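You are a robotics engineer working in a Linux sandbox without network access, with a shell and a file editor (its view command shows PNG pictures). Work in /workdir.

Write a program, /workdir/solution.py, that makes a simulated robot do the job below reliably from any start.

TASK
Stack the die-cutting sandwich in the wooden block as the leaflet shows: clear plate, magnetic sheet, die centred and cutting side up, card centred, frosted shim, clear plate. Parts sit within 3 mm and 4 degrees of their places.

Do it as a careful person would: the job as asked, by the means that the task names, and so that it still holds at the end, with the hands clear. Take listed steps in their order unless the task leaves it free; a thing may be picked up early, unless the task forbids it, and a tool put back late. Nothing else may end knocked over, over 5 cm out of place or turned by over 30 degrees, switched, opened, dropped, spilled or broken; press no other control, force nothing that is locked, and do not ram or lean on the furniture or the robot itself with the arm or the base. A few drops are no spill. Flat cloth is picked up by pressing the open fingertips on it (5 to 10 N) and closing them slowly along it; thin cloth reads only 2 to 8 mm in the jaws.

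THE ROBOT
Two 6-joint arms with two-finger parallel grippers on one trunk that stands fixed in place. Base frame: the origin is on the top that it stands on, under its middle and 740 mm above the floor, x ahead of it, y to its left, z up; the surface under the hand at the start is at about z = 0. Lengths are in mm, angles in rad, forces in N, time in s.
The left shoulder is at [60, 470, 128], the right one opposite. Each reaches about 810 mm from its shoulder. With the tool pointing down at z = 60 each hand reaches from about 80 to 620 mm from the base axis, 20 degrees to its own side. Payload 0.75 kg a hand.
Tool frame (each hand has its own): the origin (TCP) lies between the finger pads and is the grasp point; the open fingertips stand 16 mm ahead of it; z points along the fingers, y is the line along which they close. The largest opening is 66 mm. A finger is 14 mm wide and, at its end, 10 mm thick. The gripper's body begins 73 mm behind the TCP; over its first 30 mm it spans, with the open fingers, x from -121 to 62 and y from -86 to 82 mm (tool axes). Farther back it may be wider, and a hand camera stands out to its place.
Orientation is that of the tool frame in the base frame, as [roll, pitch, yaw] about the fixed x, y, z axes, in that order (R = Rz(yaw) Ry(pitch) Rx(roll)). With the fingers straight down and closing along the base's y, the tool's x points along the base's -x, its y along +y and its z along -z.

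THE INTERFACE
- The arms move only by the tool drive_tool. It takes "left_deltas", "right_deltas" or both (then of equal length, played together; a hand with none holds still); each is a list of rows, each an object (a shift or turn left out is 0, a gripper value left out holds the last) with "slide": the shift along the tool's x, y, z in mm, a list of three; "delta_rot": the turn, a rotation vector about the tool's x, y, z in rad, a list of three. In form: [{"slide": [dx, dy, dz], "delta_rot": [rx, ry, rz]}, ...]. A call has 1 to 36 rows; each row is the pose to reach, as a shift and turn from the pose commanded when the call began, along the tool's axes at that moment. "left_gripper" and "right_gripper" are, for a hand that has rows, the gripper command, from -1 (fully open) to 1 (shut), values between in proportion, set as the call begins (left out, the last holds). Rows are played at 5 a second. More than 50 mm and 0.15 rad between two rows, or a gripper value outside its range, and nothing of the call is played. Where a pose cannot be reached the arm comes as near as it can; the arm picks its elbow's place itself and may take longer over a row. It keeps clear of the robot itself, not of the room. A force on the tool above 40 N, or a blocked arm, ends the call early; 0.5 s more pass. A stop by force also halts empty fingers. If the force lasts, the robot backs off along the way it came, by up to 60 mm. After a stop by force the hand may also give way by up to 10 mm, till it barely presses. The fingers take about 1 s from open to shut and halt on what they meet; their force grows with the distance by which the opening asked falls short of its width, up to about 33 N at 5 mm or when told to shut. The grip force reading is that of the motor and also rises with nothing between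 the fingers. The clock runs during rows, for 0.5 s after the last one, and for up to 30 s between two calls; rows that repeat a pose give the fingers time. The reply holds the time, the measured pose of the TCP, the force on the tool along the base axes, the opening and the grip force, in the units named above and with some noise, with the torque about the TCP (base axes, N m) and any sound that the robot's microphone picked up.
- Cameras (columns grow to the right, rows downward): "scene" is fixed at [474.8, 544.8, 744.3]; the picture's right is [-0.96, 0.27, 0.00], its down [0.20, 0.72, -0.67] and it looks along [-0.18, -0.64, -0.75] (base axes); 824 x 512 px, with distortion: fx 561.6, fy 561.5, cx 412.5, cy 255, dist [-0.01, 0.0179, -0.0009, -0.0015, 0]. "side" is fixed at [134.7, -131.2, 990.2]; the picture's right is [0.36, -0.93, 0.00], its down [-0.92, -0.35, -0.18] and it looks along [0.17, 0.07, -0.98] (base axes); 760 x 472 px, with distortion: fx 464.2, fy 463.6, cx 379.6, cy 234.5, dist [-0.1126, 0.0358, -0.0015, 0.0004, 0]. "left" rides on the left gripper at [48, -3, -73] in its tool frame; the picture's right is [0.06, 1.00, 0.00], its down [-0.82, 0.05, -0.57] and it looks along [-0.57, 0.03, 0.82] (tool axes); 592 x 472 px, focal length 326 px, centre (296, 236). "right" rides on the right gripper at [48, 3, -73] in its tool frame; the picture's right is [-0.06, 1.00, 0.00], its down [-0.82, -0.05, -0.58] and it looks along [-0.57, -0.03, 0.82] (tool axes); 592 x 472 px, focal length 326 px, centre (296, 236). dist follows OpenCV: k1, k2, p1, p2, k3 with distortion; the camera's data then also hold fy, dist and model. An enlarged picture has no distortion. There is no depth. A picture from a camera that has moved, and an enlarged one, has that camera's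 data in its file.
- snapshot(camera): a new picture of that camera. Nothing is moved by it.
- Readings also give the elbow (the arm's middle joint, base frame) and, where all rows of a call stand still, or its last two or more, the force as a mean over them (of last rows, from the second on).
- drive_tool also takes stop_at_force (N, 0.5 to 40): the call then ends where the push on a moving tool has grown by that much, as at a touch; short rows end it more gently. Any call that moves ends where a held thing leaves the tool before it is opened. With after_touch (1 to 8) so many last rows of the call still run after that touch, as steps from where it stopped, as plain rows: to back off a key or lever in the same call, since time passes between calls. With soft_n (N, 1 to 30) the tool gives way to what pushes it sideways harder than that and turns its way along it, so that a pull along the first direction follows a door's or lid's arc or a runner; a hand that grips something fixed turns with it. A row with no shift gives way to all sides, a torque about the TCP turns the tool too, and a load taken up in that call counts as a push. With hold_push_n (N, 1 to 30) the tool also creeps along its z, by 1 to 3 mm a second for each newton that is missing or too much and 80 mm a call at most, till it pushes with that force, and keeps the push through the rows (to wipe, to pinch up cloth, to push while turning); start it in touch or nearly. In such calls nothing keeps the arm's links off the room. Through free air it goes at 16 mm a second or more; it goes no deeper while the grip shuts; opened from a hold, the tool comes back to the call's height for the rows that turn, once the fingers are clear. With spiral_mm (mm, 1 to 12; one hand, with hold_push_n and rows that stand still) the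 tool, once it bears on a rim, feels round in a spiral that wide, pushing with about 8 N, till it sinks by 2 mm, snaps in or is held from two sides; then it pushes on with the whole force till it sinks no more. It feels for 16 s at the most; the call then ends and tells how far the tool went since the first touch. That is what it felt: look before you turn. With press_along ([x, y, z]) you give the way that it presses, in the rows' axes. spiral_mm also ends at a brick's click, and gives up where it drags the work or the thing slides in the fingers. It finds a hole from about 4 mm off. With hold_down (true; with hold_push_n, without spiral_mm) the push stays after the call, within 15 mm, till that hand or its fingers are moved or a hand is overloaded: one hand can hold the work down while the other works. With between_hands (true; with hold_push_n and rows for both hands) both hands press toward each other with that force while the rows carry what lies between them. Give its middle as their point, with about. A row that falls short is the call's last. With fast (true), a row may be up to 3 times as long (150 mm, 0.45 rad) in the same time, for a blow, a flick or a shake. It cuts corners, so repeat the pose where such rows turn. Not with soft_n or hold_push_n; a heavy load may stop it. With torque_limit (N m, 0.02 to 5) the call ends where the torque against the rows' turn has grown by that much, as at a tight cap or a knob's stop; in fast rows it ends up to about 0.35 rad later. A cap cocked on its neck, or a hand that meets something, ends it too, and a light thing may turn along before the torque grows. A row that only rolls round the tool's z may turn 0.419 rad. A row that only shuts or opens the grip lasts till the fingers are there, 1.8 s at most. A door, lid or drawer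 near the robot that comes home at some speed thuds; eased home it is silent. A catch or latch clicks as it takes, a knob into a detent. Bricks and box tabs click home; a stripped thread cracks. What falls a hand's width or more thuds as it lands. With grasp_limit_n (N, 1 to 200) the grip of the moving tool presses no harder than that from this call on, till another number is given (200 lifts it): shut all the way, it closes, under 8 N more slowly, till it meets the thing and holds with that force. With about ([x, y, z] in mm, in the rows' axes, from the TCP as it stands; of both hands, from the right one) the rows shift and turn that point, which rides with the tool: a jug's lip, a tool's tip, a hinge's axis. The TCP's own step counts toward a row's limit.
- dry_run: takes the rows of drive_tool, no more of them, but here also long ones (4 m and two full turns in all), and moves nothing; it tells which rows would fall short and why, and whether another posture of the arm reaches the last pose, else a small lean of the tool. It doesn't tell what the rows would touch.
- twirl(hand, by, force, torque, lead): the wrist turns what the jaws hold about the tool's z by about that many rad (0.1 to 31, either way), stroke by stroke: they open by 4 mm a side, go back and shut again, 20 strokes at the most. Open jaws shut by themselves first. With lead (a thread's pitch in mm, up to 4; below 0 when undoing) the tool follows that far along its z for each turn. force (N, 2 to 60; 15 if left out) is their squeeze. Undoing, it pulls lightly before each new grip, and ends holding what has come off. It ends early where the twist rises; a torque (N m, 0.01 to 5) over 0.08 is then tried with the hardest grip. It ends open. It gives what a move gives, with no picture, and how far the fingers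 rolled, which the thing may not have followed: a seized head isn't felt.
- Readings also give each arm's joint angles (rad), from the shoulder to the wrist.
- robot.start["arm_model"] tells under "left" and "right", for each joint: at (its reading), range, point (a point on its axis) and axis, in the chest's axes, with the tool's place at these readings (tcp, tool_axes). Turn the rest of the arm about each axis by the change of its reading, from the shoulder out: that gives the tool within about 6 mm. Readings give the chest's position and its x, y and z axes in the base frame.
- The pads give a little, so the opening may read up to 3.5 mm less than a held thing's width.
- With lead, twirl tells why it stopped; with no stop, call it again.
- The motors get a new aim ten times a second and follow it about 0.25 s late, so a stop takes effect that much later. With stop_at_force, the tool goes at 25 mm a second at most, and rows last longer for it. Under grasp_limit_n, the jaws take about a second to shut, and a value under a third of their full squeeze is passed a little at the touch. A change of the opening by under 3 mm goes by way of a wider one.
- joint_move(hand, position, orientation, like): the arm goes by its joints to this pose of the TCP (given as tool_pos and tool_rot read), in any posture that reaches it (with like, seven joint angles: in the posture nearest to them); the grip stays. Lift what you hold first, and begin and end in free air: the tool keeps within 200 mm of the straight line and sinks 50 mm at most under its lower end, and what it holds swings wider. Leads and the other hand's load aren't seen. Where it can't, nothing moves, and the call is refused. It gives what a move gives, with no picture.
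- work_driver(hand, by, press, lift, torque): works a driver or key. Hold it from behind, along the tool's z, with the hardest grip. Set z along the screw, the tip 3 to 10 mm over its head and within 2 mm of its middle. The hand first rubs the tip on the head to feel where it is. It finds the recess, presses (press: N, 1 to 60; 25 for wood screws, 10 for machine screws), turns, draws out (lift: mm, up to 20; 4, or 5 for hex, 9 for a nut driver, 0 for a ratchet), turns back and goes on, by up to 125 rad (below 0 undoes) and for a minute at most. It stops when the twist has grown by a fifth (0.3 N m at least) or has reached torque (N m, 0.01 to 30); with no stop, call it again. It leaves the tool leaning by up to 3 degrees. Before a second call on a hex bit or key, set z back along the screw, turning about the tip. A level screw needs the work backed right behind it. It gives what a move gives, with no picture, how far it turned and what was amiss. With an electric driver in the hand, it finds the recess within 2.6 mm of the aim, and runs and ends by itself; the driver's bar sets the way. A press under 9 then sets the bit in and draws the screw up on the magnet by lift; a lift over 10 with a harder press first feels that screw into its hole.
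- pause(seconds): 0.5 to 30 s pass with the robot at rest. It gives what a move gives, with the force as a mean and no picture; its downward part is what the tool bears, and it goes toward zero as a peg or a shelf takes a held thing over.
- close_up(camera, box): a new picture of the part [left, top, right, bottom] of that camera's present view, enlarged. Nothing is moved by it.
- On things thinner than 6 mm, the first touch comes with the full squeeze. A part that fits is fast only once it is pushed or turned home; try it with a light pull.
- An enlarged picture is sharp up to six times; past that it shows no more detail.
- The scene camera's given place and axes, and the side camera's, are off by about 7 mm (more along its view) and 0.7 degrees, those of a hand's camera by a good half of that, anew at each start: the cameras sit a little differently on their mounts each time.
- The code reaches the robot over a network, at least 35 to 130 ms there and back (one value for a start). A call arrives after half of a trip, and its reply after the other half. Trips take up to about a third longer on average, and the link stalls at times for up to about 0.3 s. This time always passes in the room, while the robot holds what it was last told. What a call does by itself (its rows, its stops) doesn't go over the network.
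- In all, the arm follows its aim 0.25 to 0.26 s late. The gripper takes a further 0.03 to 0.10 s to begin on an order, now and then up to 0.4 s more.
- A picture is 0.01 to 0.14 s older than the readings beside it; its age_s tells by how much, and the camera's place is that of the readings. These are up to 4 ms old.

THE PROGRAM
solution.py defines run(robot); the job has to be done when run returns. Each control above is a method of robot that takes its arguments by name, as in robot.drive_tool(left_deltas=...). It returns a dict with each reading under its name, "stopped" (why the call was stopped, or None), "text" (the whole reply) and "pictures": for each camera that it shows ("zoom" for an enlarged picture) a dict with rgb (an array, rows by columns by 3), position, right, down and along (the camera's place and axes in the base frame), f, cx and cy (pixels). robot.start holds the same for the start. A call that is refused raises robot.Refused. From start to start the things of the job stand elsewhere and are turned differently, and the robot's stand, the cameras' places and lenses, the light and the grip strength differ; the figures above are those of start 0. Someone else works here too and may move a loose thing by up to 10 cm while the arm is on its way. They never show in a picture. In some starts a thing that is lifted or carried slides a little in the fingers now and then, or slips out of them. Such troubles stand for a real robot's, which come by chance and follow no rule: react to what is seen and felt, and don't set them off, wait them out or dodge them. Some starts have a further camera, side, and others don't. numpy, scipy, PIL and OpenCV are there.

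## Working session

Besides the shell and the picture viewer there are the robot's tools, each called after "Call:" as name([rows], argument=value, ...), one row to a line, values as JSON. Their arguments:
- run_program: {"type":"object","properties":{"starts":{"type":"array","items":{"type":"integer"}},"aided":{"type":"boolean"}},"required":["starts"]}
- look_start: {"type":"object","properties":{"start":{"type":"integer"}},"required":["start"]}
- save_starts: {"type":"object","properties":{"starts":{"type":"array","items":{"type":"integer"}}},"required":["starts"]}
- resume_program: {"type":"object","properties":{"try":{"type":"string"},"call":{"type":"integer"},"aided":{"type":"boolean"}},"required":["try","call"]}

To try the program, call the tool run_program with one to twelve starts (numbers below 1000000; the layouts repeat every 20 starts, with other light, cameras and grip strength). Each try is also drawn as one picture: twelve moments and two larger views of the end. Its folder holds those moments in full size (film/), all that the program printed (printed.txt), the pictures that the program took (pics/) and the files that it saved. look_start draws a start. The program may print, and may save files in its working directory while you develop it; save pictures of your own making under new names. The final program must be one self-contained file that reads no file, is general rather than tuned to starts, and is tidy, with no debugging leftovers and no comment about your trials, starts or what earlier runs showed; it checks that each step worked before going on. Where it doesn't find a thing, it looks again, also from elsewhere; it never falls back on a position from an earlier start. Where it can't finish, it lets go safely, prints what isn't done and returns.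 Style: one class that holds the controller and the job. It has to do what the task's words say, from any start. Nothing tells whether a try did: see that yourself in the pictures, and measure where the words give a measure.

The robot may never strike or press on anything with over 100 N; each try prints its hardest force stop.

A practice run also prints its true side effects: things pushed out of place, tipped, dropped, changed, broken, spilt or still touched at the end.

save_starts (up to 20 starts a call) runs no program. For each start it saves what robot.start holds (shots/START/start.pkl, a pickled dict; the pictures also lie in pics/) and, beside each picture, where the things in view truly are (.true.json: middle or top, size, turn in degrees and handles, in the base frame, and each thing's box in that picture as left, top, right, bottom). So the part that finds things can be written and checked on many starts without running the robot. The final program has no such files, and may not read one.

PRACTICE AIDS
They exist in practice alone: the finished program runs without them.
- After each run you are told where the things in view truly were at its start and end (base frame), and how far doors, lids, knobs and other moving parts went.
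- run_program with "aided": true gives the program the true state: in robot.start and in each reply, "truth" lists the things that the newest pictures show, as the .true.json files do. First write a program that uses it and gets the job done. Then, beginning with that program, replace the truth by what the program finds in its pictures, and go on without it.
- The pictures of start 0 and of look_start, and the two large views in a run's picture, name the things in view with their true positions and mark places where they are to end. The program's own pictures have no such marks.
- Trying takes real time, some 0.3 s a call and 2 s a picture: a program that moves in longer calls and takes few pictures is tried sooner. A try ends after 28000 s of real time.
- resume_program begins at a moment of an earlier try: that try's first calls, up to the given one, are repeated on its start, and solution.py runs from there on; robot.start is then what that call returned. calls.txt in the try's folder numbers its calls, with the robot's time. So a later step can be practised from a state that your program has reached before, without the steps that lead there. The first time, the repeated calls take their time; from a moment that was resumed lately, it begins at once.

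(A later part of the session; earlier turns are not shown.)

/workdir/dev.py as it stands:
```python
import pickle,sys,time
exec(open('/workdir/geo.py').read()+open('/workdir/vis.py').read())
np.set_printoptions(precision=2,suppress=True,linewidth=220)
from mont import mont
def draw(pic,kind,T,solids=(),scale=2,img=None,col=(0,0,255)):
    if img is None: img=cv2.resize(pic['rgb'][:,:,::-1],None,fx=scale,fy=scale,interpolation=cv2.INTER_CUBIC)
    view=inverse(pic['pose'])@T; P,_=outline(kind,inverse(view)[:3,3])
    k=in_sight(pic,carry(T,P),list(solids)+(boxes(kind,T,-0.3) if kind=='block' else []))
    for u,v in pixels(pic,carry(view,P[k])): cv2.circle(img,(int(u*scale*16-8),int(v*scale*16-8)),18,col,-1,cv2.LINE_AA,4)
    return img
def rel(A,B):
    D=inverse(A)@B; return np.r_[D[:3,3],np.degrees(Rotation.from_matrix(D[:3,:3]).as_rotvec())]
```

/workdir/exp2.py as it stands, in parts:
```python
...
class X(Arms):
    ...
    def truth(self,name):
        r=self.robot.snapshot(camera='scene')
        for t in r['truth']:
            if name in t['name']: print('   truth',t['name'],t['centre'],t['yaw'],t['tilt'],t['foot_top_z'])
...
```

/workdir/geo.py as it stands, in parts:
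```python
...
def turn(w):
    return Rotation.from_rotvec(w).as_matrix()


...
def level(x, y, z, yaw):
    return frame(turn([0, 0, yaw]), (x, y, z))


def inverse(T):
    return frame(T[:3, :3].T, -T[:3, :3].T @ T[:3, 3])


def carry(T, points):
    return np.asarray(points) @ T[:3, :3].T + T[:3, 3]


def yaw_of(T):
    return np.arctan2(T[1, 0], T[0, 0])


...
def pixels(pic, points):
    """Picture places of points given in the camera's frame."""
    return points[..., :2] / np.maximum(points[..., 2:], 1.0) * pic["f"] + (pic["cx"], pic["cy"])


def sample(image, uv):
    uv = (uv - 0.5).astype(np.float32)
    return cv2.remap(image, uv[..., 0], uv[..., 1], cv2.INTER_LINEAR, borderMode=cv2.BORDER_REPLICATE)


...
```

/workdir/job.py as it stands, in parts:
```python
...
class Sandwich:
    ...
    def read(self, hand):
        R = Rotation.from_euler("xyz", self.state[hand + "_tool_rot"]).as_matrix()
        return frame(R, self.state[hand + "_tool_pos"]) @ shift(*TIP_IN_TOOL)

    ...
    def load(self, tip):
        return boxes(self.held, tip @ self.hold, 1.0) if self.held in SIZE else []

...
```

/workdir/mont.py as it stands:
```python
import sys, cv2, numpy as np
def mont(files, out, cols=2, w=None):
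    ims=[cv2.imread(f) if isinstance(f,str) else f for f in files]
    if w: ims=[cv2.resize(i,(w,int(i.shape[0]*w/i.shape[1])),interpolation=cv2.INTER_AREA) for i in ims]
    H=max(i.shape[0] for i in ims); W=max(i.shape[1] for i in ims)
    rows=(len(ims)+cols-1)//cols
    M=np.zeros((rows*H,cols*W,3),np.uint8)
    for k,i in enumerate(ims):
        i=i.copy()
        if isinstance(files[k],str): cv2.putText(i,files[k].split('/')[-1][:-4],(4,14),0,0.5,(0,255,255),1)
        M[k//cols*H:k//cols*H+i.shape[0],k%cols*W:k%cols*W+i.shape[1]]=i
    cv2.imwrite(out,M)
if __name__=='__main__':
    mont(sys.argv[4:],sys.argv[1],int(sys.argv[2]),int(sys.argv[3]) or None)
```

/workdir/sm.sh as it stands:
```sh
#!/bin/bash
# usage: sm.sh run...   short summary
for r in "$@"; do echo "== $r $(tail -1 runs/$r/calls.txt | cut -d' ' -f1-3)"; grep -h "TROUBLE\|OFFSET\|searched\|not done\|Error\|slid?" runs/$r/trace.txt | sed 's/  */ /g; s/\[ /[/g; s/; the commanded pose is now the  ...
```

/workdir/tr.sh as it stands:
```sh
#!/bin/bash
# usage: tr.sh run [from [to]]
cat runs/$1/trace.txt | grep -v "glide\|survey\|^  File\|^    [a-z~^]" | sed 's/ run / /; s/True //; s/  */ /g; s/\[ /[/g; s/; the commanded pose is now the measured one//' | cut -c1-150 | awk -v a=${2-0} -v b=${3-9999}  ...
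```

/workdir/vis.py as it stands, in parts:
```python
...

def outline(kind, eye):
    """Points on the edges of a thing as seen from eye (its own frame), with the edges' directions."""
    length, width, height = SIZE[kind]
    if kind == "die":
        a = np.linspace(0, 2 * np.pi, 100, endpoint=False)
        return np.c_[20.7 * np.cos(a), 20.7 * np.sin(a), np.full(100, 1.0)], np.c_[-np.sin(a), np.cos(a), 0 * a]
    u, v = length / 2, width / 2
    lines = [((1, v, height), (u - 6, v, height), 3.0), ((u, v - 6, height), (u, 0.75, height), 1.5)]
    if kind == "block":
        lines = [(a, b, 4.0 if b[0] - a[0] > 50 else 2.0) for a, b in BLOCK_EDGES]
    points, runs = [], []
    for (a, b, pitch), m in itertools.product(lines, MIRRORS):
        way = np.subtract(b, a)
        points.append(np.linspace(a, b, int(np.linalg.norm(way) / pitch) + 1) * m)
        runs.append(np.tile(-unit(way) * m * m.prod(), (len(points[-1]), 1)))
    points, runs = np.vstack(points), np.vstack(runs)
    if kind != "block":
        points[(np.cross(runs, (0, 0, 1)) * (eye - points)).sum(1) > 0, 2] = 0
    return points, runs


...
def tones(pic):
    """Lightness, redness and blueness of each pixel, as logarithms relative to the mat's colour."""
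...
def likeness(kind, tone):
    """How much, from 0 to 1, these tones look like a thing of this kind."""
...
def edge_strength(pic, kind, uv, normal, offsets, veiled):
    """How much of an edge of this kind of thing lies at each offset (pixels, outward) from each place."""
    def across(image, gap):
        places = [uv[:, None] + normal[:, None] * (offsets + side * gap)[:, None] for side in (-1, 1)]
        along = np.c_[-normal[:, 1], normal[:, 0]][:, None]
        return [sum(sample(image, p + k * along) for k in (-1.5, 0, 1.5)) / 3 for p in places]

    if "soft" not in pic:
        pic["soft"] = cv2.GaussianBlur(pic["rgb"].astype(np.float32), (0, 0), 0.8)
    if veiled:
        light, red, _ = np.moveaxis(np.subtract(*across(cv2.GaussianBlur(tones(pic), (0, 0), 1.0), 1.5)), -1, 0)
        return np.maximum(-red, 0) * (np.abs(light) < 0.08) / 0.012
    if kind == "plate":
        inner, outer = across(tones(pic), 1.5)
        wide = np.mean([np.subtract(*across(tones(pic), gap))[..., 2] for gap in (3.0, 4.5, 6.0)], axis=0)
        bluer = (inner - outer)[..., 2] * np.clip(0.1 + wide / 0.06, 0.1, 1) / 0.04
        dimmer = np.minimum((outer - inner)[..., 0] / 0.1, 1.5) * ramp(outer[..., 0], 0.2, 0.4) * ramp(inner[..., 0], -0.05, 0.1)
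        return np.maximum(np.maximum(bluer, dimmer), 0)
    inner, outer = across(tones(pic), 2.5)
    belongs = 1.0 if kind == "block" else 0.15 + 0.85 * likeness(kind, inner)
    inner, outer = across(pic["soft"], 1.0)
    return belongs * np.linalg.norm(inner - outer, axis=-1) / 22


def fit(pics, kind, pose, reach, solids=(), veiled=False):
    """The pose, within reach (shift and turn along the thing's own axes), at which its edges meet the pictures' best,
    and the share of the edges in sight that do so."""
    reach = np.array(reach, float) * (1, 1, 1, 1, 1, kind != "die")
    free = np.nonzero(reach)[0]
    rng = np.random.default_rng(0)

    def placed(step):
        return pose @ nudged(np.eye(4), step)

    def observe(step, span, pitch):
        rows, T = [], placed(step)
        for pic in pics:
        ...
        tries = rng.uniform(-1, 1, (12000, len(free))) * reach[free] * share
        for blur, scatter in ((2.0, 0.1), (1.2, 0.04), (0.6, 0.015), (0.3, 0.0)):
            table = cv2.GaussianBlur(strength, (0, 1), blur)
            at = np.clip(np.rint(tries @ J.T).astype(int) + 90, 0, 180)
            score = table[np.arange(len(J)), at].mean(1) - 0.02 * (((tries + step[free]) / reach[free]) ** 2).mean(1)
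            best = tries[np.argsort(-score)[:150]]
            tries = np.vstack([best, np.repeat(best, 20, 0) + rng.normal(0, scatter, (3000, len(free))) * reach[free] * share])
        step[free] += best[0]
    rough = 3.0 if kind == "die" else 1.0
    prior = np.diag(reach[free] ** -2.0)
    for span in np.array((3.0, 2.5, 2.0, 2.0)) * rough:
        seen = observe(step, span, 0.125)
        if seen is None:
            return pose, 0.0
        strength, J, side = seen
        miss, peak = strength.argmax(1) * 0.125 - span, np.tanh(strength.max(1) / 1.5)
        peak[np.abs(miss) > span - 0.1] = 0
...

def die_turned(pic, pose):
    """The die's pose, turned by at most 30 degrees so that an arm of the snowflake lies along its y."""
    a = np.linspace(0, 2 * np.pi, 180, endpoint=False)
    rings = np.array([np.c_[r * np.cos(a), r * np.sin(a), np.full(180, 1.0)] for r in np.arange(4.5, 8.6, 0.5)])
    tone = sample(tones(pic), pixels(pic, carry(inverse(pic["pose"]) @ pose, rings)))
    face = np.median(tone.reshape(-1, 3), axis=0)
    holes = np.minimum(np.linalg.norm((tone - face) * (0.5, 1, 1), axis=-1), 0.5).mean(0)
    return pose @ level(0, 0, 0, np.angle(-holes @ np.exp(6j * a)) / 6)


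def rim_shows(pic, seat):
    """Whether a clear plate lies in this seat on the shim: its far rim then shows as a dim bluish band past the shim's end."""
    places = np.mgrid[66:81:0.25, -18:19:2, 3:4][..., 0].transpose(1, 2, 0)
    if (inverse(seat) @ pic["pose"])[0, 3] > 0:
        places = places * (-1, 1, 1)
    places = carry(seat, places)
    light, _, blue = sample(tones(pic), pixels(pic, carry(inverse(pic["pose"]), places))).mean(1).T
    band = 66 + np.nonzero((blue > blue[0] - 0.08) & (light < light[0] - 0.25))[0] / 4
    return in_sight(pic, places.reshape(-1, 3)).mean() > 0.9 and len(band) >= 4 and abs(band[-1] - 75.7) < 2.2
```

```bash
cd /workdir; ./sm.sh 023_start0 023_start13 023_start7 | uniq; ./tr.sh 023_start0 | grep "plan\|shut\|gate\|>> .* block" | head -60
```

```text
== 023_start0 366 577.7 s
STOP 14 (right hand): the held thing left the tool
72 slid? [1.16 0.16 -0.83 0.82 0.9 -0.98] 0.48 0.26
80 slid? [17.08 0.03 -0.36 -0.72 -0.25 0.2 ] 0.2 0.17
96 OFFSET lower plate [0.09 -0.59 -0. 0. 0. 0.24] True
125 slid? [0.4 -0.08 -3.74 -0.18 -0.66 0.23] 1.0 0.13
STOP 7 (right hand): the held thing left the tool
131 OFFSET magnet [6.07 14.77 13.35 -0.06 -0.1 -0.13] False
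170 OFFSET magnet [0.39 -0.46 -0. 0. 0. 0.33] True
216 slid? [0.57 -0.68 -0.81 -1.61 -0.51 -0.01] 0.56 0.63
233 slid? [0.22 -0.32 -0.39 -1.74 -1.65 0. ] 0.47 0.56
238 slid? [-0.28 0.41 0.55 -0.84 0.41 -0.01] 0.61 0.63
250 searched die [-66.73 -15.77 30. ] [0. 0. -13.6] 0.59
250 OFFSET die [-0.39 2.17 -0. 0. 0. 1.59] False
285 slid? [-0.14 0.17 -0.42 -0.49 1.34 -0. ] 0.6 0.62
291 slid? [0.06 0.18 0.73 -0.18 -0.43 -0. ] 0.58 0.56
303 searched die [-66.18 -17.66 30. ] [0. 0. 0.] 0.45
307 searched die [-66.11 -17.9 30. ] [0. 0. 0.] 0.38
314 searched die [-65.75 -15.37 30. ] [0. 0. 0.] 0.48
326 searched die [26.93 -26.13 40.12] [13.46 45.73 0. ] 0.91
336 searched die [-66.32 -17.75 30. ] [0. 0. 0.] 0.4
341 searched die [46.4 267.11 9. ] [0. 0. 0.] 0.56
345 searched die [46.18 265.66 9. ] [0. 0. 0.] 0.41
348 searched die [45.8 149.61 9. ] [0. 0. 0.] 0.47
TROUBLE the die isn't to be found
352 searched die [45.95 265.7 9. ] [0. 0. 0.] 0.43
355 searched die [46.23 148.63 9. ] [0. 0. 0.] 0.29
360 searched die [-66.07 -17.53 30. ] [0. 0. 0.] 0.55
371 searched die [34.88 -25.71 32.35] [13.21 45.17 0. ] 0.97
376 searched die [163.87 2.37 -3.67] [0. 14.38 0. ] 0.42
382 searched die [46.13 270.74 9. ] [0. 0. 0.] 0.53
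388 searched die [45.73 148.89 9. ] [0. 0. 0.] 0.48
TROUBLE the die isn't to be found
394 searched die [164.52 7.93 -3.87] [0. 14.91 0. ] 0.39
399 searched die [191.2 -119.9 -15.99] [-0.14 21.04 0.75] 0.5
406 searched die [-65.73 -15.49 30. ] [0. 0. 0.] 0.58
406 OFFSET die [-0.34 -2.13 -0. 0. 0. -4.78] False
428 slid? [-0.58 -2.13 0.94 -0.42 0.63 0. ] 0.73 0.67
431 slid? [0.11 0.02 0.43 -1.89 0.43 -0.01] 0.55 0.58
436 slid? [0.19 0.15 0.81 -0.69 0.1 -0. ] 0.57 0.53
445 slid? [0.26 0.02 0.1 -1.49 1.35 -0. ] 0.53 0.53
452 slid? [1.11 1.2 4.7 5.01 -5.07 -0.01] 0.58 0.6
462 searched die [-67.88 -16.85 30. ] [0. 0. 0.] 0.67
462 OFFSET die [-1.64 -0.32 -0. 0. 0. 0.54] True
509 OFFSET card [-0.35 -2.09 -0. 0. 0. 0.27] True
STOP 9 (left hand): the held thing left the tool
TROUBLE there is no way to take the shim
not done: ['shim', 'upper plate']
== 023_start13 371 509.3 s
78 OFFSET lower plate [-0.36 0.53 -0. 0. 0. 0.08] True
116 slid? [0.73 0.8 -3.62 -0.61 3.51 -0.08] 0.59 0.13
STOP 1 (right hand): the held thing left the tool
122 OFFSET magnet [-0.4 -0.06 -0. 0. 0. 0.3 ] True
165 slid? [0.24 -0.12 0.74 -0.36 0.82 0. ] 0.63 0.65
171 slid? [0.05 -0.08 0.72 0.29 0.9 0. ] 0.6 0.56
183 searched die [-76.81 16.86 30. ] [0. 0. -41.23] 0.65
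183 OFFSET die [-1.62 -0.88 -0. 0. 0. 1.73] False
215 slid? [0.11 -0.18 0.5 -1.26 1.47 -0. ] 0.61 0.59
223 slid? [0.06 -0.06 0.75 -0.02 0.53 0. ] 0.61 0.6
233 searched die [-76.21 14.23 30. ] [0. 0. -40.98] 0.56
233 OFFSET die [-2.12 1.33 -0. 0. 0. 0.73] False
264 slid? [0.17 -0.16 -0.03 -1.07 1.66 -0.01] 0.62 0.61
270 slid? [-0.06 0.09 0.43 -0.02 0.32 0. ] 0.68 0.62
281 searched die [-78.21 17.47 30. ] [0. 0. 0.] 0.45
286 searched die [-79.43 16.27 30. ] [0. 0. 0.] 0.58
286 OFFSET die [1.57 2.04 -0. 0. 0. 5.49] False
314 slid? [0.08 -0.18 -0.06 -0.66 0.82 -0. ] 0.56 0.58
320 slid? [0.16 -0.02 0.64 -0.32 -0.5 0. ] 0.61 0.64
333 searched die [-74.02 14.37 30. ] [0. 0. -40.87] 0.65
333 OFFSET die [-2.9 0.56 -0. 0. 0. -0.4 ] False
361 slid? [0.03 0.01 -0.71 0.41 1.34 0. ] 0.58 0.55
367 slid? [-0.11 0.12 0.6 0.09 0.22 0. ] 0.62 0.59
379 searched die [-74.33 14.68 30. ] [0. 0. 0.] 0.68
379 OFFSET die [-1.71 0.55 -0. 0. 0. 2.8 ] True
403 slid? [0.25 -0.04 -1.83 0.17 4.72 -0.35] 0.94 0.24
423 OFFSET card [-0.31 -0.01 0. 0. 0. -0.2 ] True
462 OFFSET shim [0.78 -0.08 0. 0. 0. 0.02] True
503 OFFSET upper plate [0. 0. 0. 0. 0. -0.] True
not done: []
== 023_start7 140 251.0 s
68 OFFSET lower plate [-0.17 -0.31 -0. 0. 0. 0.36] True
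113 OFFSET magnet [0.16 0.29 -0. 0. 0. -0.01] True
157 slid? [0.06 0.25 0.36 -0.95 0.91 -0. ] 0.62 0.62
163 slid? [0.24 0.38 1.15 0.77 0.19 -0. ] 0.65 0.63
175 searched die [-37.41 19.96 30. ] [0. 0. 80.95] 0.59
175 OFFSET die [-0.04 -0.48 -0. 0. 0. -0.59] True
STOP 7 (right hand): the held thing left the tool
TROUBLE there is no way to take the card
not done: ['card', 'shim', 'upper plate']
 >> 1 drive_tool block (299.0, -50.0, 31.0, -13.0, 0)
8 plan lower plate 0.85 right [-0. 0. -3.] 0.0 180.0
21 plan lower plate 0.16 right [-0. 0. -3.] 0.0 180.0
26 plan lower plate 0.16 right [-0. 0. -3.] 0.0 180.0
41 shut lower plate 55.1 [-0.96 0.01 -0.07 0. 0. -0. ] False 5.0
50 plan lower plate 0.47 right [-0. 0. -2.57] -5.0 180.0
66 shut lower plate 54.9 [-0.77 -0.01 0. -0.01 -0. -0.01] False 5.64
92 gate lower plate [0.27 -0.03 0.48] [0.18 0.49 -0.35]
96 plan magnet 0.19 right [-0. 0. -2.] 0.0 180.0
102 plan magnet 0.19 right [-0. 0. -2.] 0.0 180.0
117 shut magnet 54.9 [-0.48 0. -0.5 0. -0. 0.01] False 6.0
131 plan magnet 0.28 right [-0. 0. -2.] 0.0 180.0
147 shut magnet 54.9 [-0.27 -0.01 -0.57 -0.01 0. 0. ] False 11.37
166 gate magnet [-0.36 0.51 0.19] [0.42 0.3 -0.02]
170 plan die 4.92 left [0. 0. 1.27] 3.84 105.0
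182 plan die 4.26 left [0. 0. 1.27] 3.84 105.0
201 shut die 39.8 [0.03 -0.09 -1.83 0. -0.01 0.01] False 8.0
243 gate die [-0.4 -0.46 0.86] [-0.28 -0.37 0.34]
250 plan die 2.3 right [0. 0. 0.] 0.0 75.0
 >> 179 drive_tool block (299.0, -49.0, 31.0, -13.0, 0)
278 shut die 39.8 [-0.32 -1.26 0.25 -0. -0. 0.01] 0.0
297 gate die [-0.7 -0.41 -0.02] [0.1 0.04 -0.15]
406 plan die 1.6 right [0. 0. 0.] 0.0 75.0
424 shut die 39.9 [-0.28 -1.04 0.15 -0.01 0. -0. ] 0.0
 >> 287 drive_tool block (296.0, -48.0, 31.0, -13.0, 0)
440 gate die [-1.32 0.75 0.32] [0.1 -0.22 -0.73]
456 gate die [-1.12 0.11 0.13] [-0.03 -0.27 -0.45]
462 plan card 0.42 right [-0. 0. -1.37] 5.0 180.0
469 plan card 0.45 right [-0. 0. -1.37] 5.0 180.0
482 shut card 51.4 [-1.5 0.04 -1.63 0.02 -0. 0. ] False 6.2
505 gate card [0.29 0.28 1.23] [0.43 0.34 -0.44]
509 plan shim 5.15 left [-7.6 0. -0.73] 15.0 180.0
520 plan shim 4.45 left [-7.6 0. -0.73] 15.0 180.0
535 shut shim 55.1 [0.1 0.04 0.53 -0.01 0. -0.01] False 6.0
```

```bash
cd /workdir; sed -n '/^14[0-9] plan die/,$p;' runs/023_start13/trace.txt | head -0; awk '{ if ($1+0>0) t=$1+0; if (t>=160 && t<=235) print }' runs/023_start13/trace.txt | grep -v "slid\|plan\|align" | sed 's/  */ /g; s/\[ /[/g' | cut -c1-125 | sed 's/\(glide [^]]*\]\).*/\1/'
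```

```text
162 look #18 c93 place carry_over True [-1. 14.87 -0.4 ] [1.35 1.94 -0.27] tip [-74.88 22.5 56.01] gap 40.1
162 held [-0.07 -0.11 0. 0. 0. -0.15] 0.72 40.1
165 look #19 c96 place sight_in True [-0.89 15.17 -0.99] [1.4 1.81 -0.2 ] tip [-76.6 16.42 49.93] gap 40.1
165 held [0.2 0.05 0. 0. -0. -0.3 ] 0.65 40.1
165 block [0.18 -0.08 0. 0. 0. -0. ] 0.83
165 glide [0.73 -1.35 -19.41]
167 glide [0.85 -0.46 -14.41]
168 glide [0.04 -0.31 -9.62]
169 glide [-0.02 0.12 -8.11]
170 glide [-0.02 0.32 -7.51]
171 glide [-0.02 0.22 -5.31]
 >> 103 close_up die (-0.7 0.7) z [46.0, 49.0] yaw 1 tilt 1
171 look #20 c103 place sight_in True [-0.84 15.01 -0.7 ] [1.39 1.89 -0.16] tip [-75.64 14.79 36.11] gap 40.1
171 held [-0.19 0.22 0. -0. -0. 0.18] 0.56 40.1
171 block [-0.11 0.14 0. 0. 0. -0. ] 0.6
171 glide [-0.11 0.82 -5.59]
 >> 104 drive_tool die (-0.7 0.7) z [44.0, 47.0] yaw 1 tilt 0
173 glide [0.1 0.45 -3.18]
 >> 105 drive_tool die (0.0 -0.0) z [42.0, 44.0] yaw 1 tilt 1
174 glide [-0.09 0.31 -0.69]
175 glide [-0.11 0.42 -0.49]
 >> 107 drive_tool block (259.0, 63.0, 31.0, 133.0, 0)
 >> 107 drive_tool sheet (0.7 0.7) z [38.0, 39.0] yaw 0 tilt 0
 >> 107 drive_tool die (-2.8 -1.5) z [39.0, 42.0] yaw 0 tilt 1
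 >> 107 drive_tool plate (0.7 0.7) z [35.0, 38.0] yaw 0 tilt 0
176 glide [-0.81 0.06 -0.19]
 >> 108 drive_tool block (258.0, 63.0, 31.0, 133.0, 0)
 >> 108 drive_tool sheet (0.7 0.7) z [38.0, 39.0] yaw 0 tilt 0
 >> 108 drive_tool die (-2.8 -1.5) z [39.0, 41.0] yaw 0 tilt 0
177 settle [-75.24 15.71 30.41]
177 gate die [-0.6 -0.11 0.11] [-0.14 -0.01 -0.38]
 >> 109 drive_tool block (258.0, 64.0, 31.0, 133.0, 0)
 >> 109 drive_tool sheet (0.0 -0.0) z [38.0, 39.0] yaw 0 tilt 0
 >> 109 drive_tool die (-0.7 -0.7) z [39.0, 41.0] yaw 0 tilt 0
 >> 109 drive_tool plate (0.0 -0.0) z [35.0, 38.0] yaw 0 tilt 0
180 rise [-75.12 17.33 48.12] 49.0
183 look #21 c112 locate view True [-1.74 14.75 -0.58] [1.07 1.97 -0.27] tip [-121.88 57.48 95.41] gap 65.7
183 recognise die [-76.81 16.86 30. ] [0. 0. -41.23] 0.65
183 searched die [-76.81 16.86 30. ] [0. 0. -41.23] 0.65
183 OFFSET die [-1.62 -0.88 -0. 0. 0. 1.73] False
191 look #22 c114 step pick True [-1.27 14.73 -0.49] [1.3 1.92 -0.28] tip [-82.29 21.94 58.26] gap 53.8
193 look #23 c116 step pick True [-0.76 15.18 -0.93] [1.38 1.9 -0.25] tip [-77.68 16.45 44.04] gap 53.8
193 hover die [-77.94 17.8 30. ] 0.71
193 glide [-0.1 1.37 -15.04]
195 glide [-0.3 0.79 -9.75]
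196 glide [-0.51 0.35 -5.65]
197 glide [-0.09 -0.78 -2.35]
 >> 120 drive_tool sheet (0.0 -0.0) z [38.0, 39.0] yaw 0 tilt 0
 >> 120 drive_tool plate (0.0 -0.0) z [35.0, 38.0] yaw 0 tilt 0
198 glide [0.25 -0.6 -0.85]
199 glide [0.19 -0.7 -0.74]
200 glide [0.15 -0.7 -0.75]
201 glide [0.15 -0.7 -0.75]
202 glide [0.15 -0.7 -0.65]
203 glide [0.15 -0.7 -0.65]
 >> 126 drive_tool block (258.0, 63.0, 31.0, 133.0, 0)
204 glide [0.15 -0.6 -0.65]
205 settle [-78.02 18.38 29.65]
 >> 129 drive_tool block (260.0, 63.0, 31.0, 133.0, 0)
 >> 129 drive_tool sheet (-0.7 -0.7) z [38.0, 39.0] yaw 0 tilt 0
 >> 129 drive_tool die (0.7 0.7) z [39.0, 41.0] yaw 1 tilt 0
 >> 129 drive_tool plate (0.7 0.7) z [35.0, 38.0] yaw 0 tilt 0
209 jaws [-78.16 16.88 30.04]
209 shut die 40.0 [-0.24 0.9 0.04 0.01 0. 0. ] True -0.0
 >> 130 drive_tool sheet (-0.7 -0.7) z [38.0, 39.0] yaw 0 tilt 0
 >> 130 drive_tool plate (0.7 0.7) z [35.0, 38.0] yaw 0 tilt 0
210 rise [-78.74 18.55 42.66] 40.0
212 look #24 c133 place carry_over True [-1.22 14.74 -0.31] [1.27 1.92 -0.28] tip [-82.68 22.57 54.42] gap 40.0
212 held [-0.12 0.4 0. 0. 0. -0.64] 0.81 40.0
215 look #25 c136 place sight_in True [-0.9 15.06 -0.74] [1.37 1.88 -0.29] tip [-78.66 16.21 52.22] gap 40.0
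215 held [0.06 -0.05 0. -0. -0. -0.25] 0.59 40.0
215 block [1.74 -0.66 0. 0. 0. 0. ] 0.81
215 glide [1.57 -0.31 -21.84]
217 glide [0.09 -0.62 -16.74]
218 glide [-0.21 -0.52 -11.84]
219 glide [-0.46 -1.3 -8.16]
220 glide [-0.23 -0.65 -7.55]
 >> 141 drive_tool die (0.0 -0.0) z [45.0, 47.0] yaw 0 tilt 0
221 glide [-0.33 -0.55 -5.75]
222 glide [-0.24 -0.68 -5.55]
 >> 143 drive_tool die (0.0 -0.0) z [43.0, 46.0] yaw 0 tilt 0
223 glide [0.08 -0.39 -4.35]
223 look #26 c145 place sight_in True [-0.9 15.14 -0.75] [1.31 1.84 -0.21] tip [-77.19 16.54 34.72] gap 40.0
223 held [-0.09 0.2 0. 0. 0. 0.33] 0.6 40.0
223 block [0. 0. 0. 0. 0. 0.] 0.0
223 glide [0.16 -0.27 -4.34]
 >> 146 drive_tool die (-0.7 0.7) z [41.0, 44.0] yaw 0 tilt 0
225 glide [-0.07 0.15 -2.14]
 >> 147 drive_tool die (-0.7 0.7) z [40.0, 42.0] yaw 0 tilt 0
226 glide [-0.07 0.25 -0.34]
227 settle [-76.81 16.06 30.52]
227 gate die [-0.19 0.23 -0.14] [-0.24 -0.12 -0.2 ]
 >> 149 drive_tool die (-0.7 0.7) z [39.0, 41.0] yaw 0 tilt 0
229 rise [-77.49 15.85 49.12] 49.0
233 look #27 c152 locate view True [-1.68 14.99 -0.47] [1.04 1.97 -0.27] tip [-123.16 58.38 95.71] gap 65.7
233 recognise die [-76.21 14.23 30. ] [0. 0. -40.98] 0.56
233 searched die [-76.21 14.23 30. ] [0. 0. -40.98] 0.56
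233 OFFSET die [-2.12 1.33 -0. 0. 0. 0.73] False
```

```bash
cd /workdir; for r in 023_start13 023_start0 023_start7 021_start10 021_start2 021_start3; do echo $r; grep ">> .* block" runs/$r/trace.txt | awk '{printf "%s:%s%s%s%s%s ", $2,$5,$6,$7,$8,$9}' | sed 's/\.0//g'; echo; done; python - <<'E'
import pickle,numpy as np
s,T=pickle.load(open('/workdir/runs/023_start13/truth.pkl','rb'))
for n,name,t,things,lg,rg in T:
    if 102<=n<=112 or 141<=n<=152: print(n,name,t,[(x['name'].split()[-1],x['centre'],x['foot_top_z']) for x in things if x['name'].split()[-1] in('block','die')])
E
```

```text
023_start13
1:(263,64,31,134,0) 69:(261,62,30,133,0) 70:(261,62,31,133,0) 107:(259,63,31,133,0) 108:(258,63,31,133,0) 109:(258,64,31,133,0) 126:(258,63,31,133,0) 129:(260,63,31,133,0) 208:(261,63,31,133,0) 245:(261,62,31,133,0) 
023_start0
1:(299,-50,31,-13,0) 179:(299,-49,31,-13,0) 287:(296,-48,31,-13,0) 
023_start7
1:(221,19,31,-99,0) 
021_start10
1:(225,70,31,-90,0) 241:(225,71,31,-90,0) 
021_start2
1:(181,-30,31,87,0) 
021_start3
1:(175,16,31,93,0) 
102 snapshot None [('block', [261.0, 62.0, 31.0], [9.0, 52.0]), ('die', [261.0, 61.0, 48.0], [47.0, 49.0])]
103 close_up None [('block', [261.0, 62.0, 31.0], [9.0, 52.0]), ('die', [261.0, 61.0, 48.0], [46.0, 49.0])]
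104 drive_tool 173.4 [('block', [261.0, 62.0, 31.0], [9.0, 52.0]), ('die', [261.0, 61.0, 45.0], [44.0, 47.0])]
105 drive_tool 174.4 [('block', [261.0, 62.0, 31.0], [9.0, 52.0]), ('die', [261.0, 62.0, 43.0], [42.0, 44.0])]
106 drive_tool 175.4 [('block', [261.0, 62.0, 31.0], [9.0, 52.0]), ('die', [261.0, 62.0, 43.0], [41.0, 44.0])]
107 drive_tool 176.4 [('block', [259.0, 63.0, 31.0], [9.0, 52.0]), ('die', [262.0, 62.0, 40.0], [39.0, 42.0])]
108 drive_tool 177.2 [('block', [258.0, 63.0, 31.0], [9.0, 52.0]), ('die', [261.0, 62.0, 40.0], [39.0, 41.0])]
109 drive_tool 179.5 [('block', [258.0, 64.0, 31.0], [9.0, 52.0]), ('die', [259.0, 64.0, 40.0], [39.0, 41.0])]
110 drive_tool 183.3 [('block', [258.0, 64.0, 31.0], [9.0, 52.0]), ('die', [259.0, 64.0, 40.0], [39.0, 41.0])]
111 snapshot None [('block', [258.0, 64.0, 31.0], [9.0, 52.0]), ('die', [259.0, 64.0, 40.0], [39.0, 41.0])]
112 close_up None [('block', [258.0, 64.0, 31.0], [9.0, 52.0]), ('die', [259.0, 64.0, 40.0], [39.0, 41.0])]
141 drive_tool 221.2 [('block', [260.0, 63.0, 31.0], [9.0, 52.0]), ('die', [260.0, 63.0, 46.0], [45.0, 47.0])]
142 drive_tool 222.2 [('block', [260.0, 63.0, 31.0], [9.0, 52.0]), ('die', [260.0, 63.0, 46.0], [45.0, 47.0])]
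143 drive_tool 223.2 [('block', [260.0, 63.0, 31.0], [9.0, 52.0]), ('die', [260.0, 63.0, 45.0], [43.0, 46.0])]
144 snapshot None [('block', [260.0, 63.0, 31.0], [9.0, 52.0]), ('die', [260.0, 63.0, 45.0], [43.0, 46.0])]
145 close_up None [('block', [260.0, 63.0, 31.0], [9.0, 52.0]), ('die', [260.0, 63.0, 45.0], [43.0, 46.0])]
146 drive_tool 225.0 [('block', [260.0, 63.0, 31.0], [9.0, 52.0]), ('die', [260.0, 62.0, 43.0], [41.0, 44.0])]
147 drive_tool 226.0 [('block', [260.0, 63.0, 31.0], [9.0, 52.0]), ('die', [260.0, 62.0, 41.0], [40.0, 42.0])]
148 drive_tool 226.8 [('block', [260.0, 63.0, 31.0], [9.0, 52.0]), ('die', [260.0, 62.0, 41.0], [39.0, 42.0])]
149 drive_tool 229.2 [('block', [260.0, 63.0, 31.0], [9.0, 52.0]), ('die', [260.0, 62.0, 40.0], [39.0, 41.0])]
150 drive_tool 233.0 [('block', [260.0, 63.0, 31.0], [9.0, 52.0]), ('die', [260.0, 62.0, 40.0], [39.0, 41.0])]
151 snapshot None [('block', [260.0, 63.0, 31.0], [9.0, 52.0]), ('die', [260.0, 62.0, 40.0], [39.0, 41.0])]
152 close_up None [('block', [260.0, 63.0, 31.0], [9.0, 52.0]), ('die', [260.0, 62.0, 40.0], [39.0, 41.0])]
```

```bash
cd /workdir; cat > t19.py <<'E'
from dev import *
ims=[]
L=pickle.load(open('runs/023_start13/log.pkl','rb'))
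for j,k in ((27,1),(26,1),(16,0),(15,0)):
    e=L[j]; p=e['pics'][k]; im=p['rgb'][:,:,::-1].copy(); ims.append(im); print(j,e['who'])
mont(ims,'tmp/j1.png',2,None)
E
python t19.py
```

```text
27 locate view
26 place sight_in
16 step pick
15 locate view
```

View /workdir/tmp/j1.png

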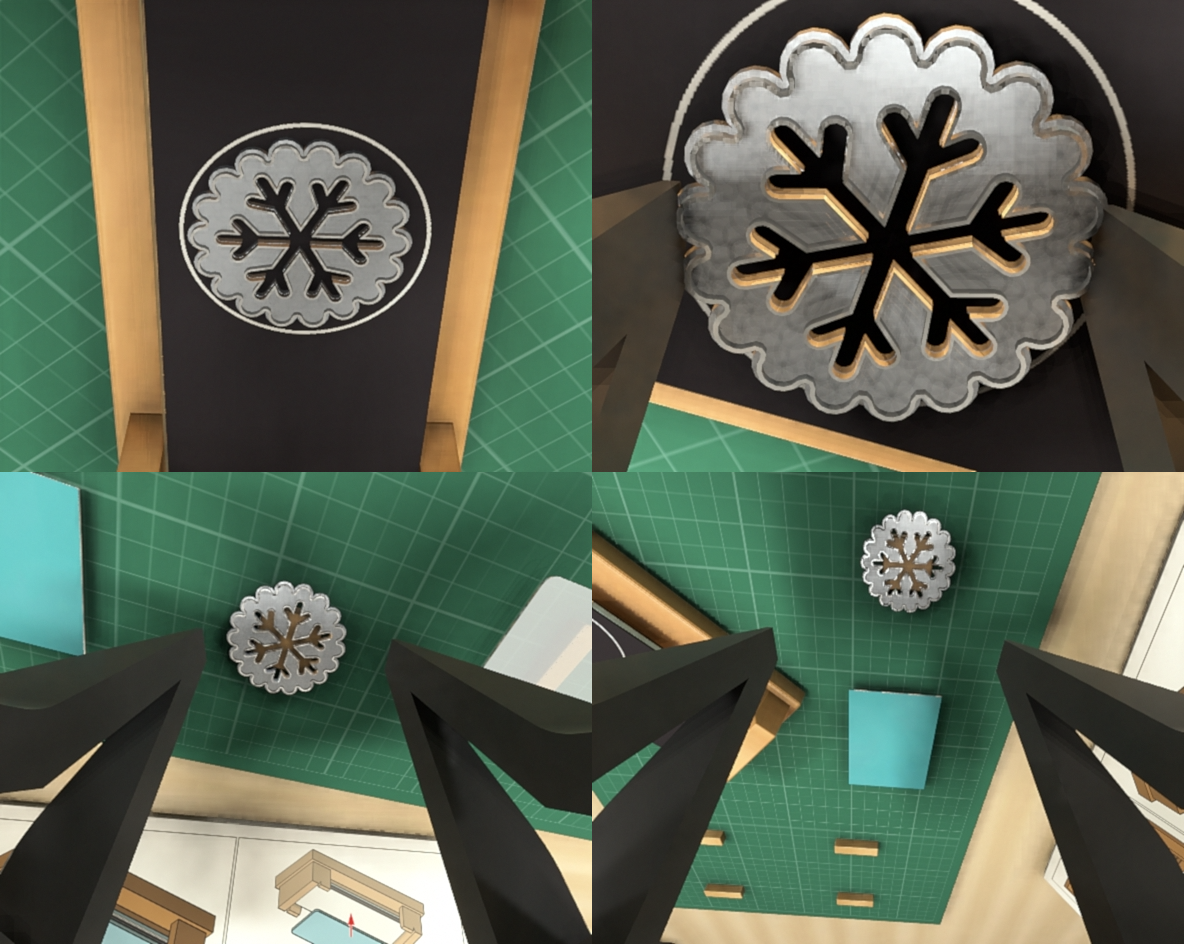

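```bash
cd /workdir; cat > t20.py <<'E'
from dev import *
L=pickle.load(open('runs/023_start13/log.pkl','rb'))
e=L[27]; p=e['pics'][1]; D=L[28]['poses']['die']
D,q=fit(e['pics'][:1],'die',D,(4,4,0,0,0,0)); D=die_turned(e['pics'][0],D); print(rel(e['poses']['block'],D),q)
S=16
g=np.dstack(np.meshgrid(np.arange(-27,27,1/S),np.arange(-27,27,1/S))); P=np.dstack([g,np.full(g.shape[:2],1.3)])
im=sample(p['rgb'],pixels(p,carry(inverse(p['pose'])@D,P)))[:,:,::-1].copy()
def die_outline():
    a=np.linspace(-1,1,3)*0.8
    pts=[np.c_[3.9*np.sin(a),17.4+3.9*np.cos(a)]@turn([0,0,b])[:2,:2] for b in np.radians([-20,0,20])]
    for s in (-1,1):
        pts.append(np.c_[[s*1.0]*5,[3.5,5.5,7.5,12.5,14.3]])
    pts=np.vstack(pts); return np.vstack([pts@turn([0,0,b])[:2,:2] for b in np.arange(6)*np.pi/3])
for u,v in (die_outline()+27)*S: cv2.circle(im,(int(u),int(v)),2,(0,0,255),-1)
for r in (5,10,15,20,25): cv2.circle(im,(27*S,27*S),r*S,(0,255,0),1)
cv2.imwrite('tmp/j1.png',im)
E
python t20.py
```

```text
[-0.3   2.68 30.    0.    0.   27.42] 0.45454545454545453
```

View /workdir/tmp/j1.png

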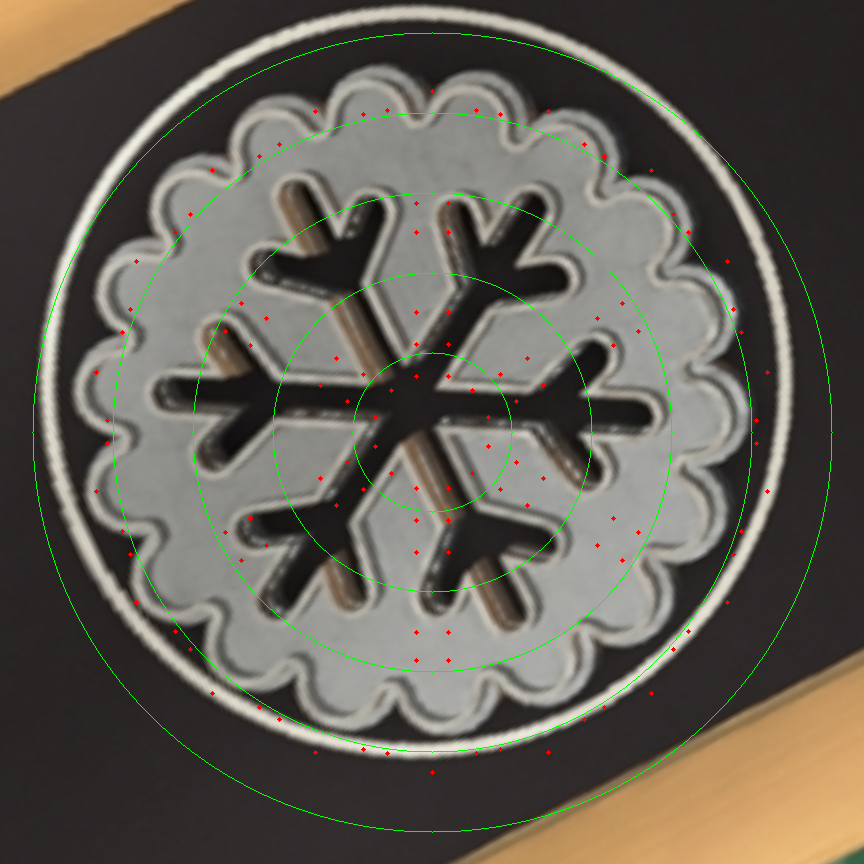

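```bash
cd /workdir; python - <<'E'
v=open('vis.py').read()
a=v.index('def die_turned'); b=v.index('def rim_shows')
v=v[:a]+v[b:]
v=v.replace('''def outline(kind, eye):''','''def die_outline():
    """Points on the die's scallops and on its snowflake, one arm of which lies along y, with the edges' directions."""
    edges = [(17.7 * lobe + 3.3 * lobe * way, lobe * way) for lobe in np.exp(1j * np.radians([-20, 0, 20])) for way in np.exp([-0.8j, 0, 0.8j])]
    for side in (-1j, 1j):
        branch = np.exp(0.84 * side)
        edges += [(r + 1.15 * side, -side) for r in (3.5, 5, 6.5, 13.2, 14.4)]
        edges += [(8.5 + (r + 1.15 * side) * branch, -side * branch) for r in (2, 4)] + [(8.5 + 6.1 * branch, -branch)]
    places, normals = (np.outer(1j * np.exp(1j * np.pi * np.arange(6) / 3), column).ravel() for column in zip(*edges, (15.7, -1)))
    return np.c_[places.real, places.imag, np.full(len(places), 1.2)], np.c_[-normals.imag, normals.real, np.zeros(len(places))]


def outline(kind, eye):''')
v=v.replace('''        a = np.linspace(0, 2 * np.pi, 100, endpoint=False)
        return np.c_[20.7 * np.cos(a), 20.7 * np.sin(a), np.full(100, 1.0)], np.c_[-np.sin(a), np.cos(a), 0 * a]
''','''        return die_outline()
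''')
v=v.replace('''    reach = np.array(reach, float) * (1, 1, 1, 1, 1, kind != "die")
''','''    reach = np.array(reach, float)
''')
v=v.replace('''    inner, outer = across(tones(pic), 2.5)
''','''    if kind == "die":
        inner, outer = across(np.float32(likeness(kind, tones(pic)) * np.exp(np.minimum(tones(pic)[..., 0], 0.3))), 1.25)
        return 5 * np.maximum(inner - outer, 0) / (inner + 0.3)
    inner, outer = across(tones(pic), 2.5)
''')
v=v.replace('rough = 3.0 if kind == "die" else 1.0','rough = 1.4 if kind == "die" else 1.0')
open('vis.py','w').write(v)
E
cat > t21.py <<'E'
from dev import *
ims=[]
for run in sys.argv[1:]:
    L=pickle.load(open(f'runs/{run}/log.pkl','rb')); tr=open(f'runs/{run}/trace.txt').read().split('\n')
    for i,l in enumerate(tr):
        if ' look #' in l and i+1<len(tr) and ('recognise die' in tr[i+1] or 'hover die' in tr[i+1]):
            j=int(l.split('#')[1].split()[0]); e=L[j]; p=e['pics'][0]
            G=e['poses']['die']; G=level(G[0,3]+3,G[1,3]-2,G[2,3],yaw_of(G))
            if G[2,3]>31 or G[0,3]>100: continue
            a=[fit([p],'die',G@level(0,0,0,k),(10,10,0,0,0,.2)) for k in (-.35,0,.35)]
            D,q=max(a,key=lambda o:o[1]); print(run,j,e['who'],D[:3,3],'%.1f'%np.degrees(yaw_of(D)),np.array([o[1] for o in a]),rel(e['poses']['block'],D)[:2] if D[2,3]>20 else '')
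            u,v=pixels(p,carry(inverse(p['pose']),D[:3,3])); im=draw(p,'die',D,scale=2)
            if len(ims)<12: ims.append(cv2.getRectSubPix(im,(280,280),(u*2,v*2)))
mont(ims,'tmp/j1.png',6,None)
E
python t21.py 023_start13 023_start7 023_start0 | head -32
```

```text
023_start13 15 locate view [74.9  60.48  8.  ] 70.5 [0.46 0.35 0.31] 
023_start13 17 step pick [74.82 59.91  8.  ] 70.1 [0.29 0.17 0.23] 
023_start13 21 locate view [-77.91  17.73  30.  ] 139.1 [0.83 0.83 0.83] [2.89 0.07]
023_start13 23 step pick [-77.98  17.65  30.  ] 139.4 [0.37 0.96 0.19] [-0.22 -0.7 ]
023_start13 27 locate view [-76.58  16.04  30.  ] 139.3 [0.31 0.87 0.87] [-0.58  0.24]
023_start13 29 step pick [-76.86  15.91  30.  ] 139.3 [0.19 0.88 0.31] [-0.53  0.49]
023_start13 33 locate view [-77.82  17.52  30.  ] 139.2 [0.79 0.79 0.79] [1.21 0.1 ]
023_start13 34 locate view [-77.99  17.45  30.  ] 139.4 [0.79 0.79 0.79] [1.26 0.23]
023_start13 36 step pick [-78.18  17.47  30.  ] 139.4 [0.9  0.92 0.37] [1.41 0.31]
023_start13 40 locate view [-74.34  15.08  30.  ] 138.8 [0.83 0.83 0.79] [-2.17  0.19]
023_start13 42 step pick [-74.56  14.84  30.  ] 138.6 [0.19 0.9  0.37] [-2.19  0.55]
023_start13 46 locate view [-75.1   15.92  30.  ] 140.0 [0.31 0.85 0.83] [-0.23  0.17]
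023_start7 15 locate view [74.94 60.4   8.  ] 88.6 [0.75 0.29 0.29] 
023_start7 17 step pick [75.05 60.02  8.  ] 70.7 [0.37 0.29 0.35] 
023_start7 21 locate view [-37.41  19.91  30.  ] 81.0 [0.87 0.87 0.85] [ 0.   -0.43]
023_start0 22 locate view [74.94 59.65  8.  ] 90.5 [0.4  0.69 0.42] 
023_start0 24 step pick [75.4  60.03  8.  ] 107.8 [0.19 0.02 0.27] 
023_start0 31 locate view [-67.32 -17.71  30.  ] -14.1 [0.81 0.81 0.21] [-0.48  0.09]
023_start0 33 step pick [-67.42 -17.07  30.  ] -14.4 [0.83 0.83 0.31] [-0.76  0.75]
023_start0 37 locate view [-66.23 -17.78  30.  ] 166.2 [0.87 0.87 0.88] [-0.58 -0.02]
023_start0 38 locate view [-66.16 -18.01  30.  ] 166.3 [0.87 0.85 0.85] [-0.54  0.13]
023_start0 39 locate view [-65.97 -17.76  30.  ] 166.9 [0.73 0.71 0.73] [-0.63 -0.24]
023_start0 40 locate view [-65.91 -17.93  30.  ] 166.3 [0.35 0.6  0.37] [-0.71  0.26]
023_start0 43 locate view [ 44.69 277.35   9.  ] 146.7 [0.1  0.06 0.08] 
023_start0 44 locate view [ 42.91 278.17   9.  ] -169.6 [0.08 0.06 0.1 ] 
023_start0 45 locate view [ 44.09 276.76   9.  ] 147.5 [0.12 0.08 0.06] 
023_start0 46 locate view [ 44.2  277.94   9.  ] 149.0 [0.17 0.08 0.04] 
023_start0 47 locate view [ 42.47 268.61   9.  ] 134.2 [0.1  0.08 0.04] 
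023_start0 48 locate view [ 49.4  265.11   9.  ] 140.9 [0. 0. 0.] 
023_start0 56 step pick [-66.05 -17.57  30.  ] 166.1 [0.4  0.92 0.92] [-0.52 -0.03]
023_start0 63 locate view [-69.03 -16.69  30.  ] 166.7 [0.81 0.79 0.81] [-0.54 -0.36]
```

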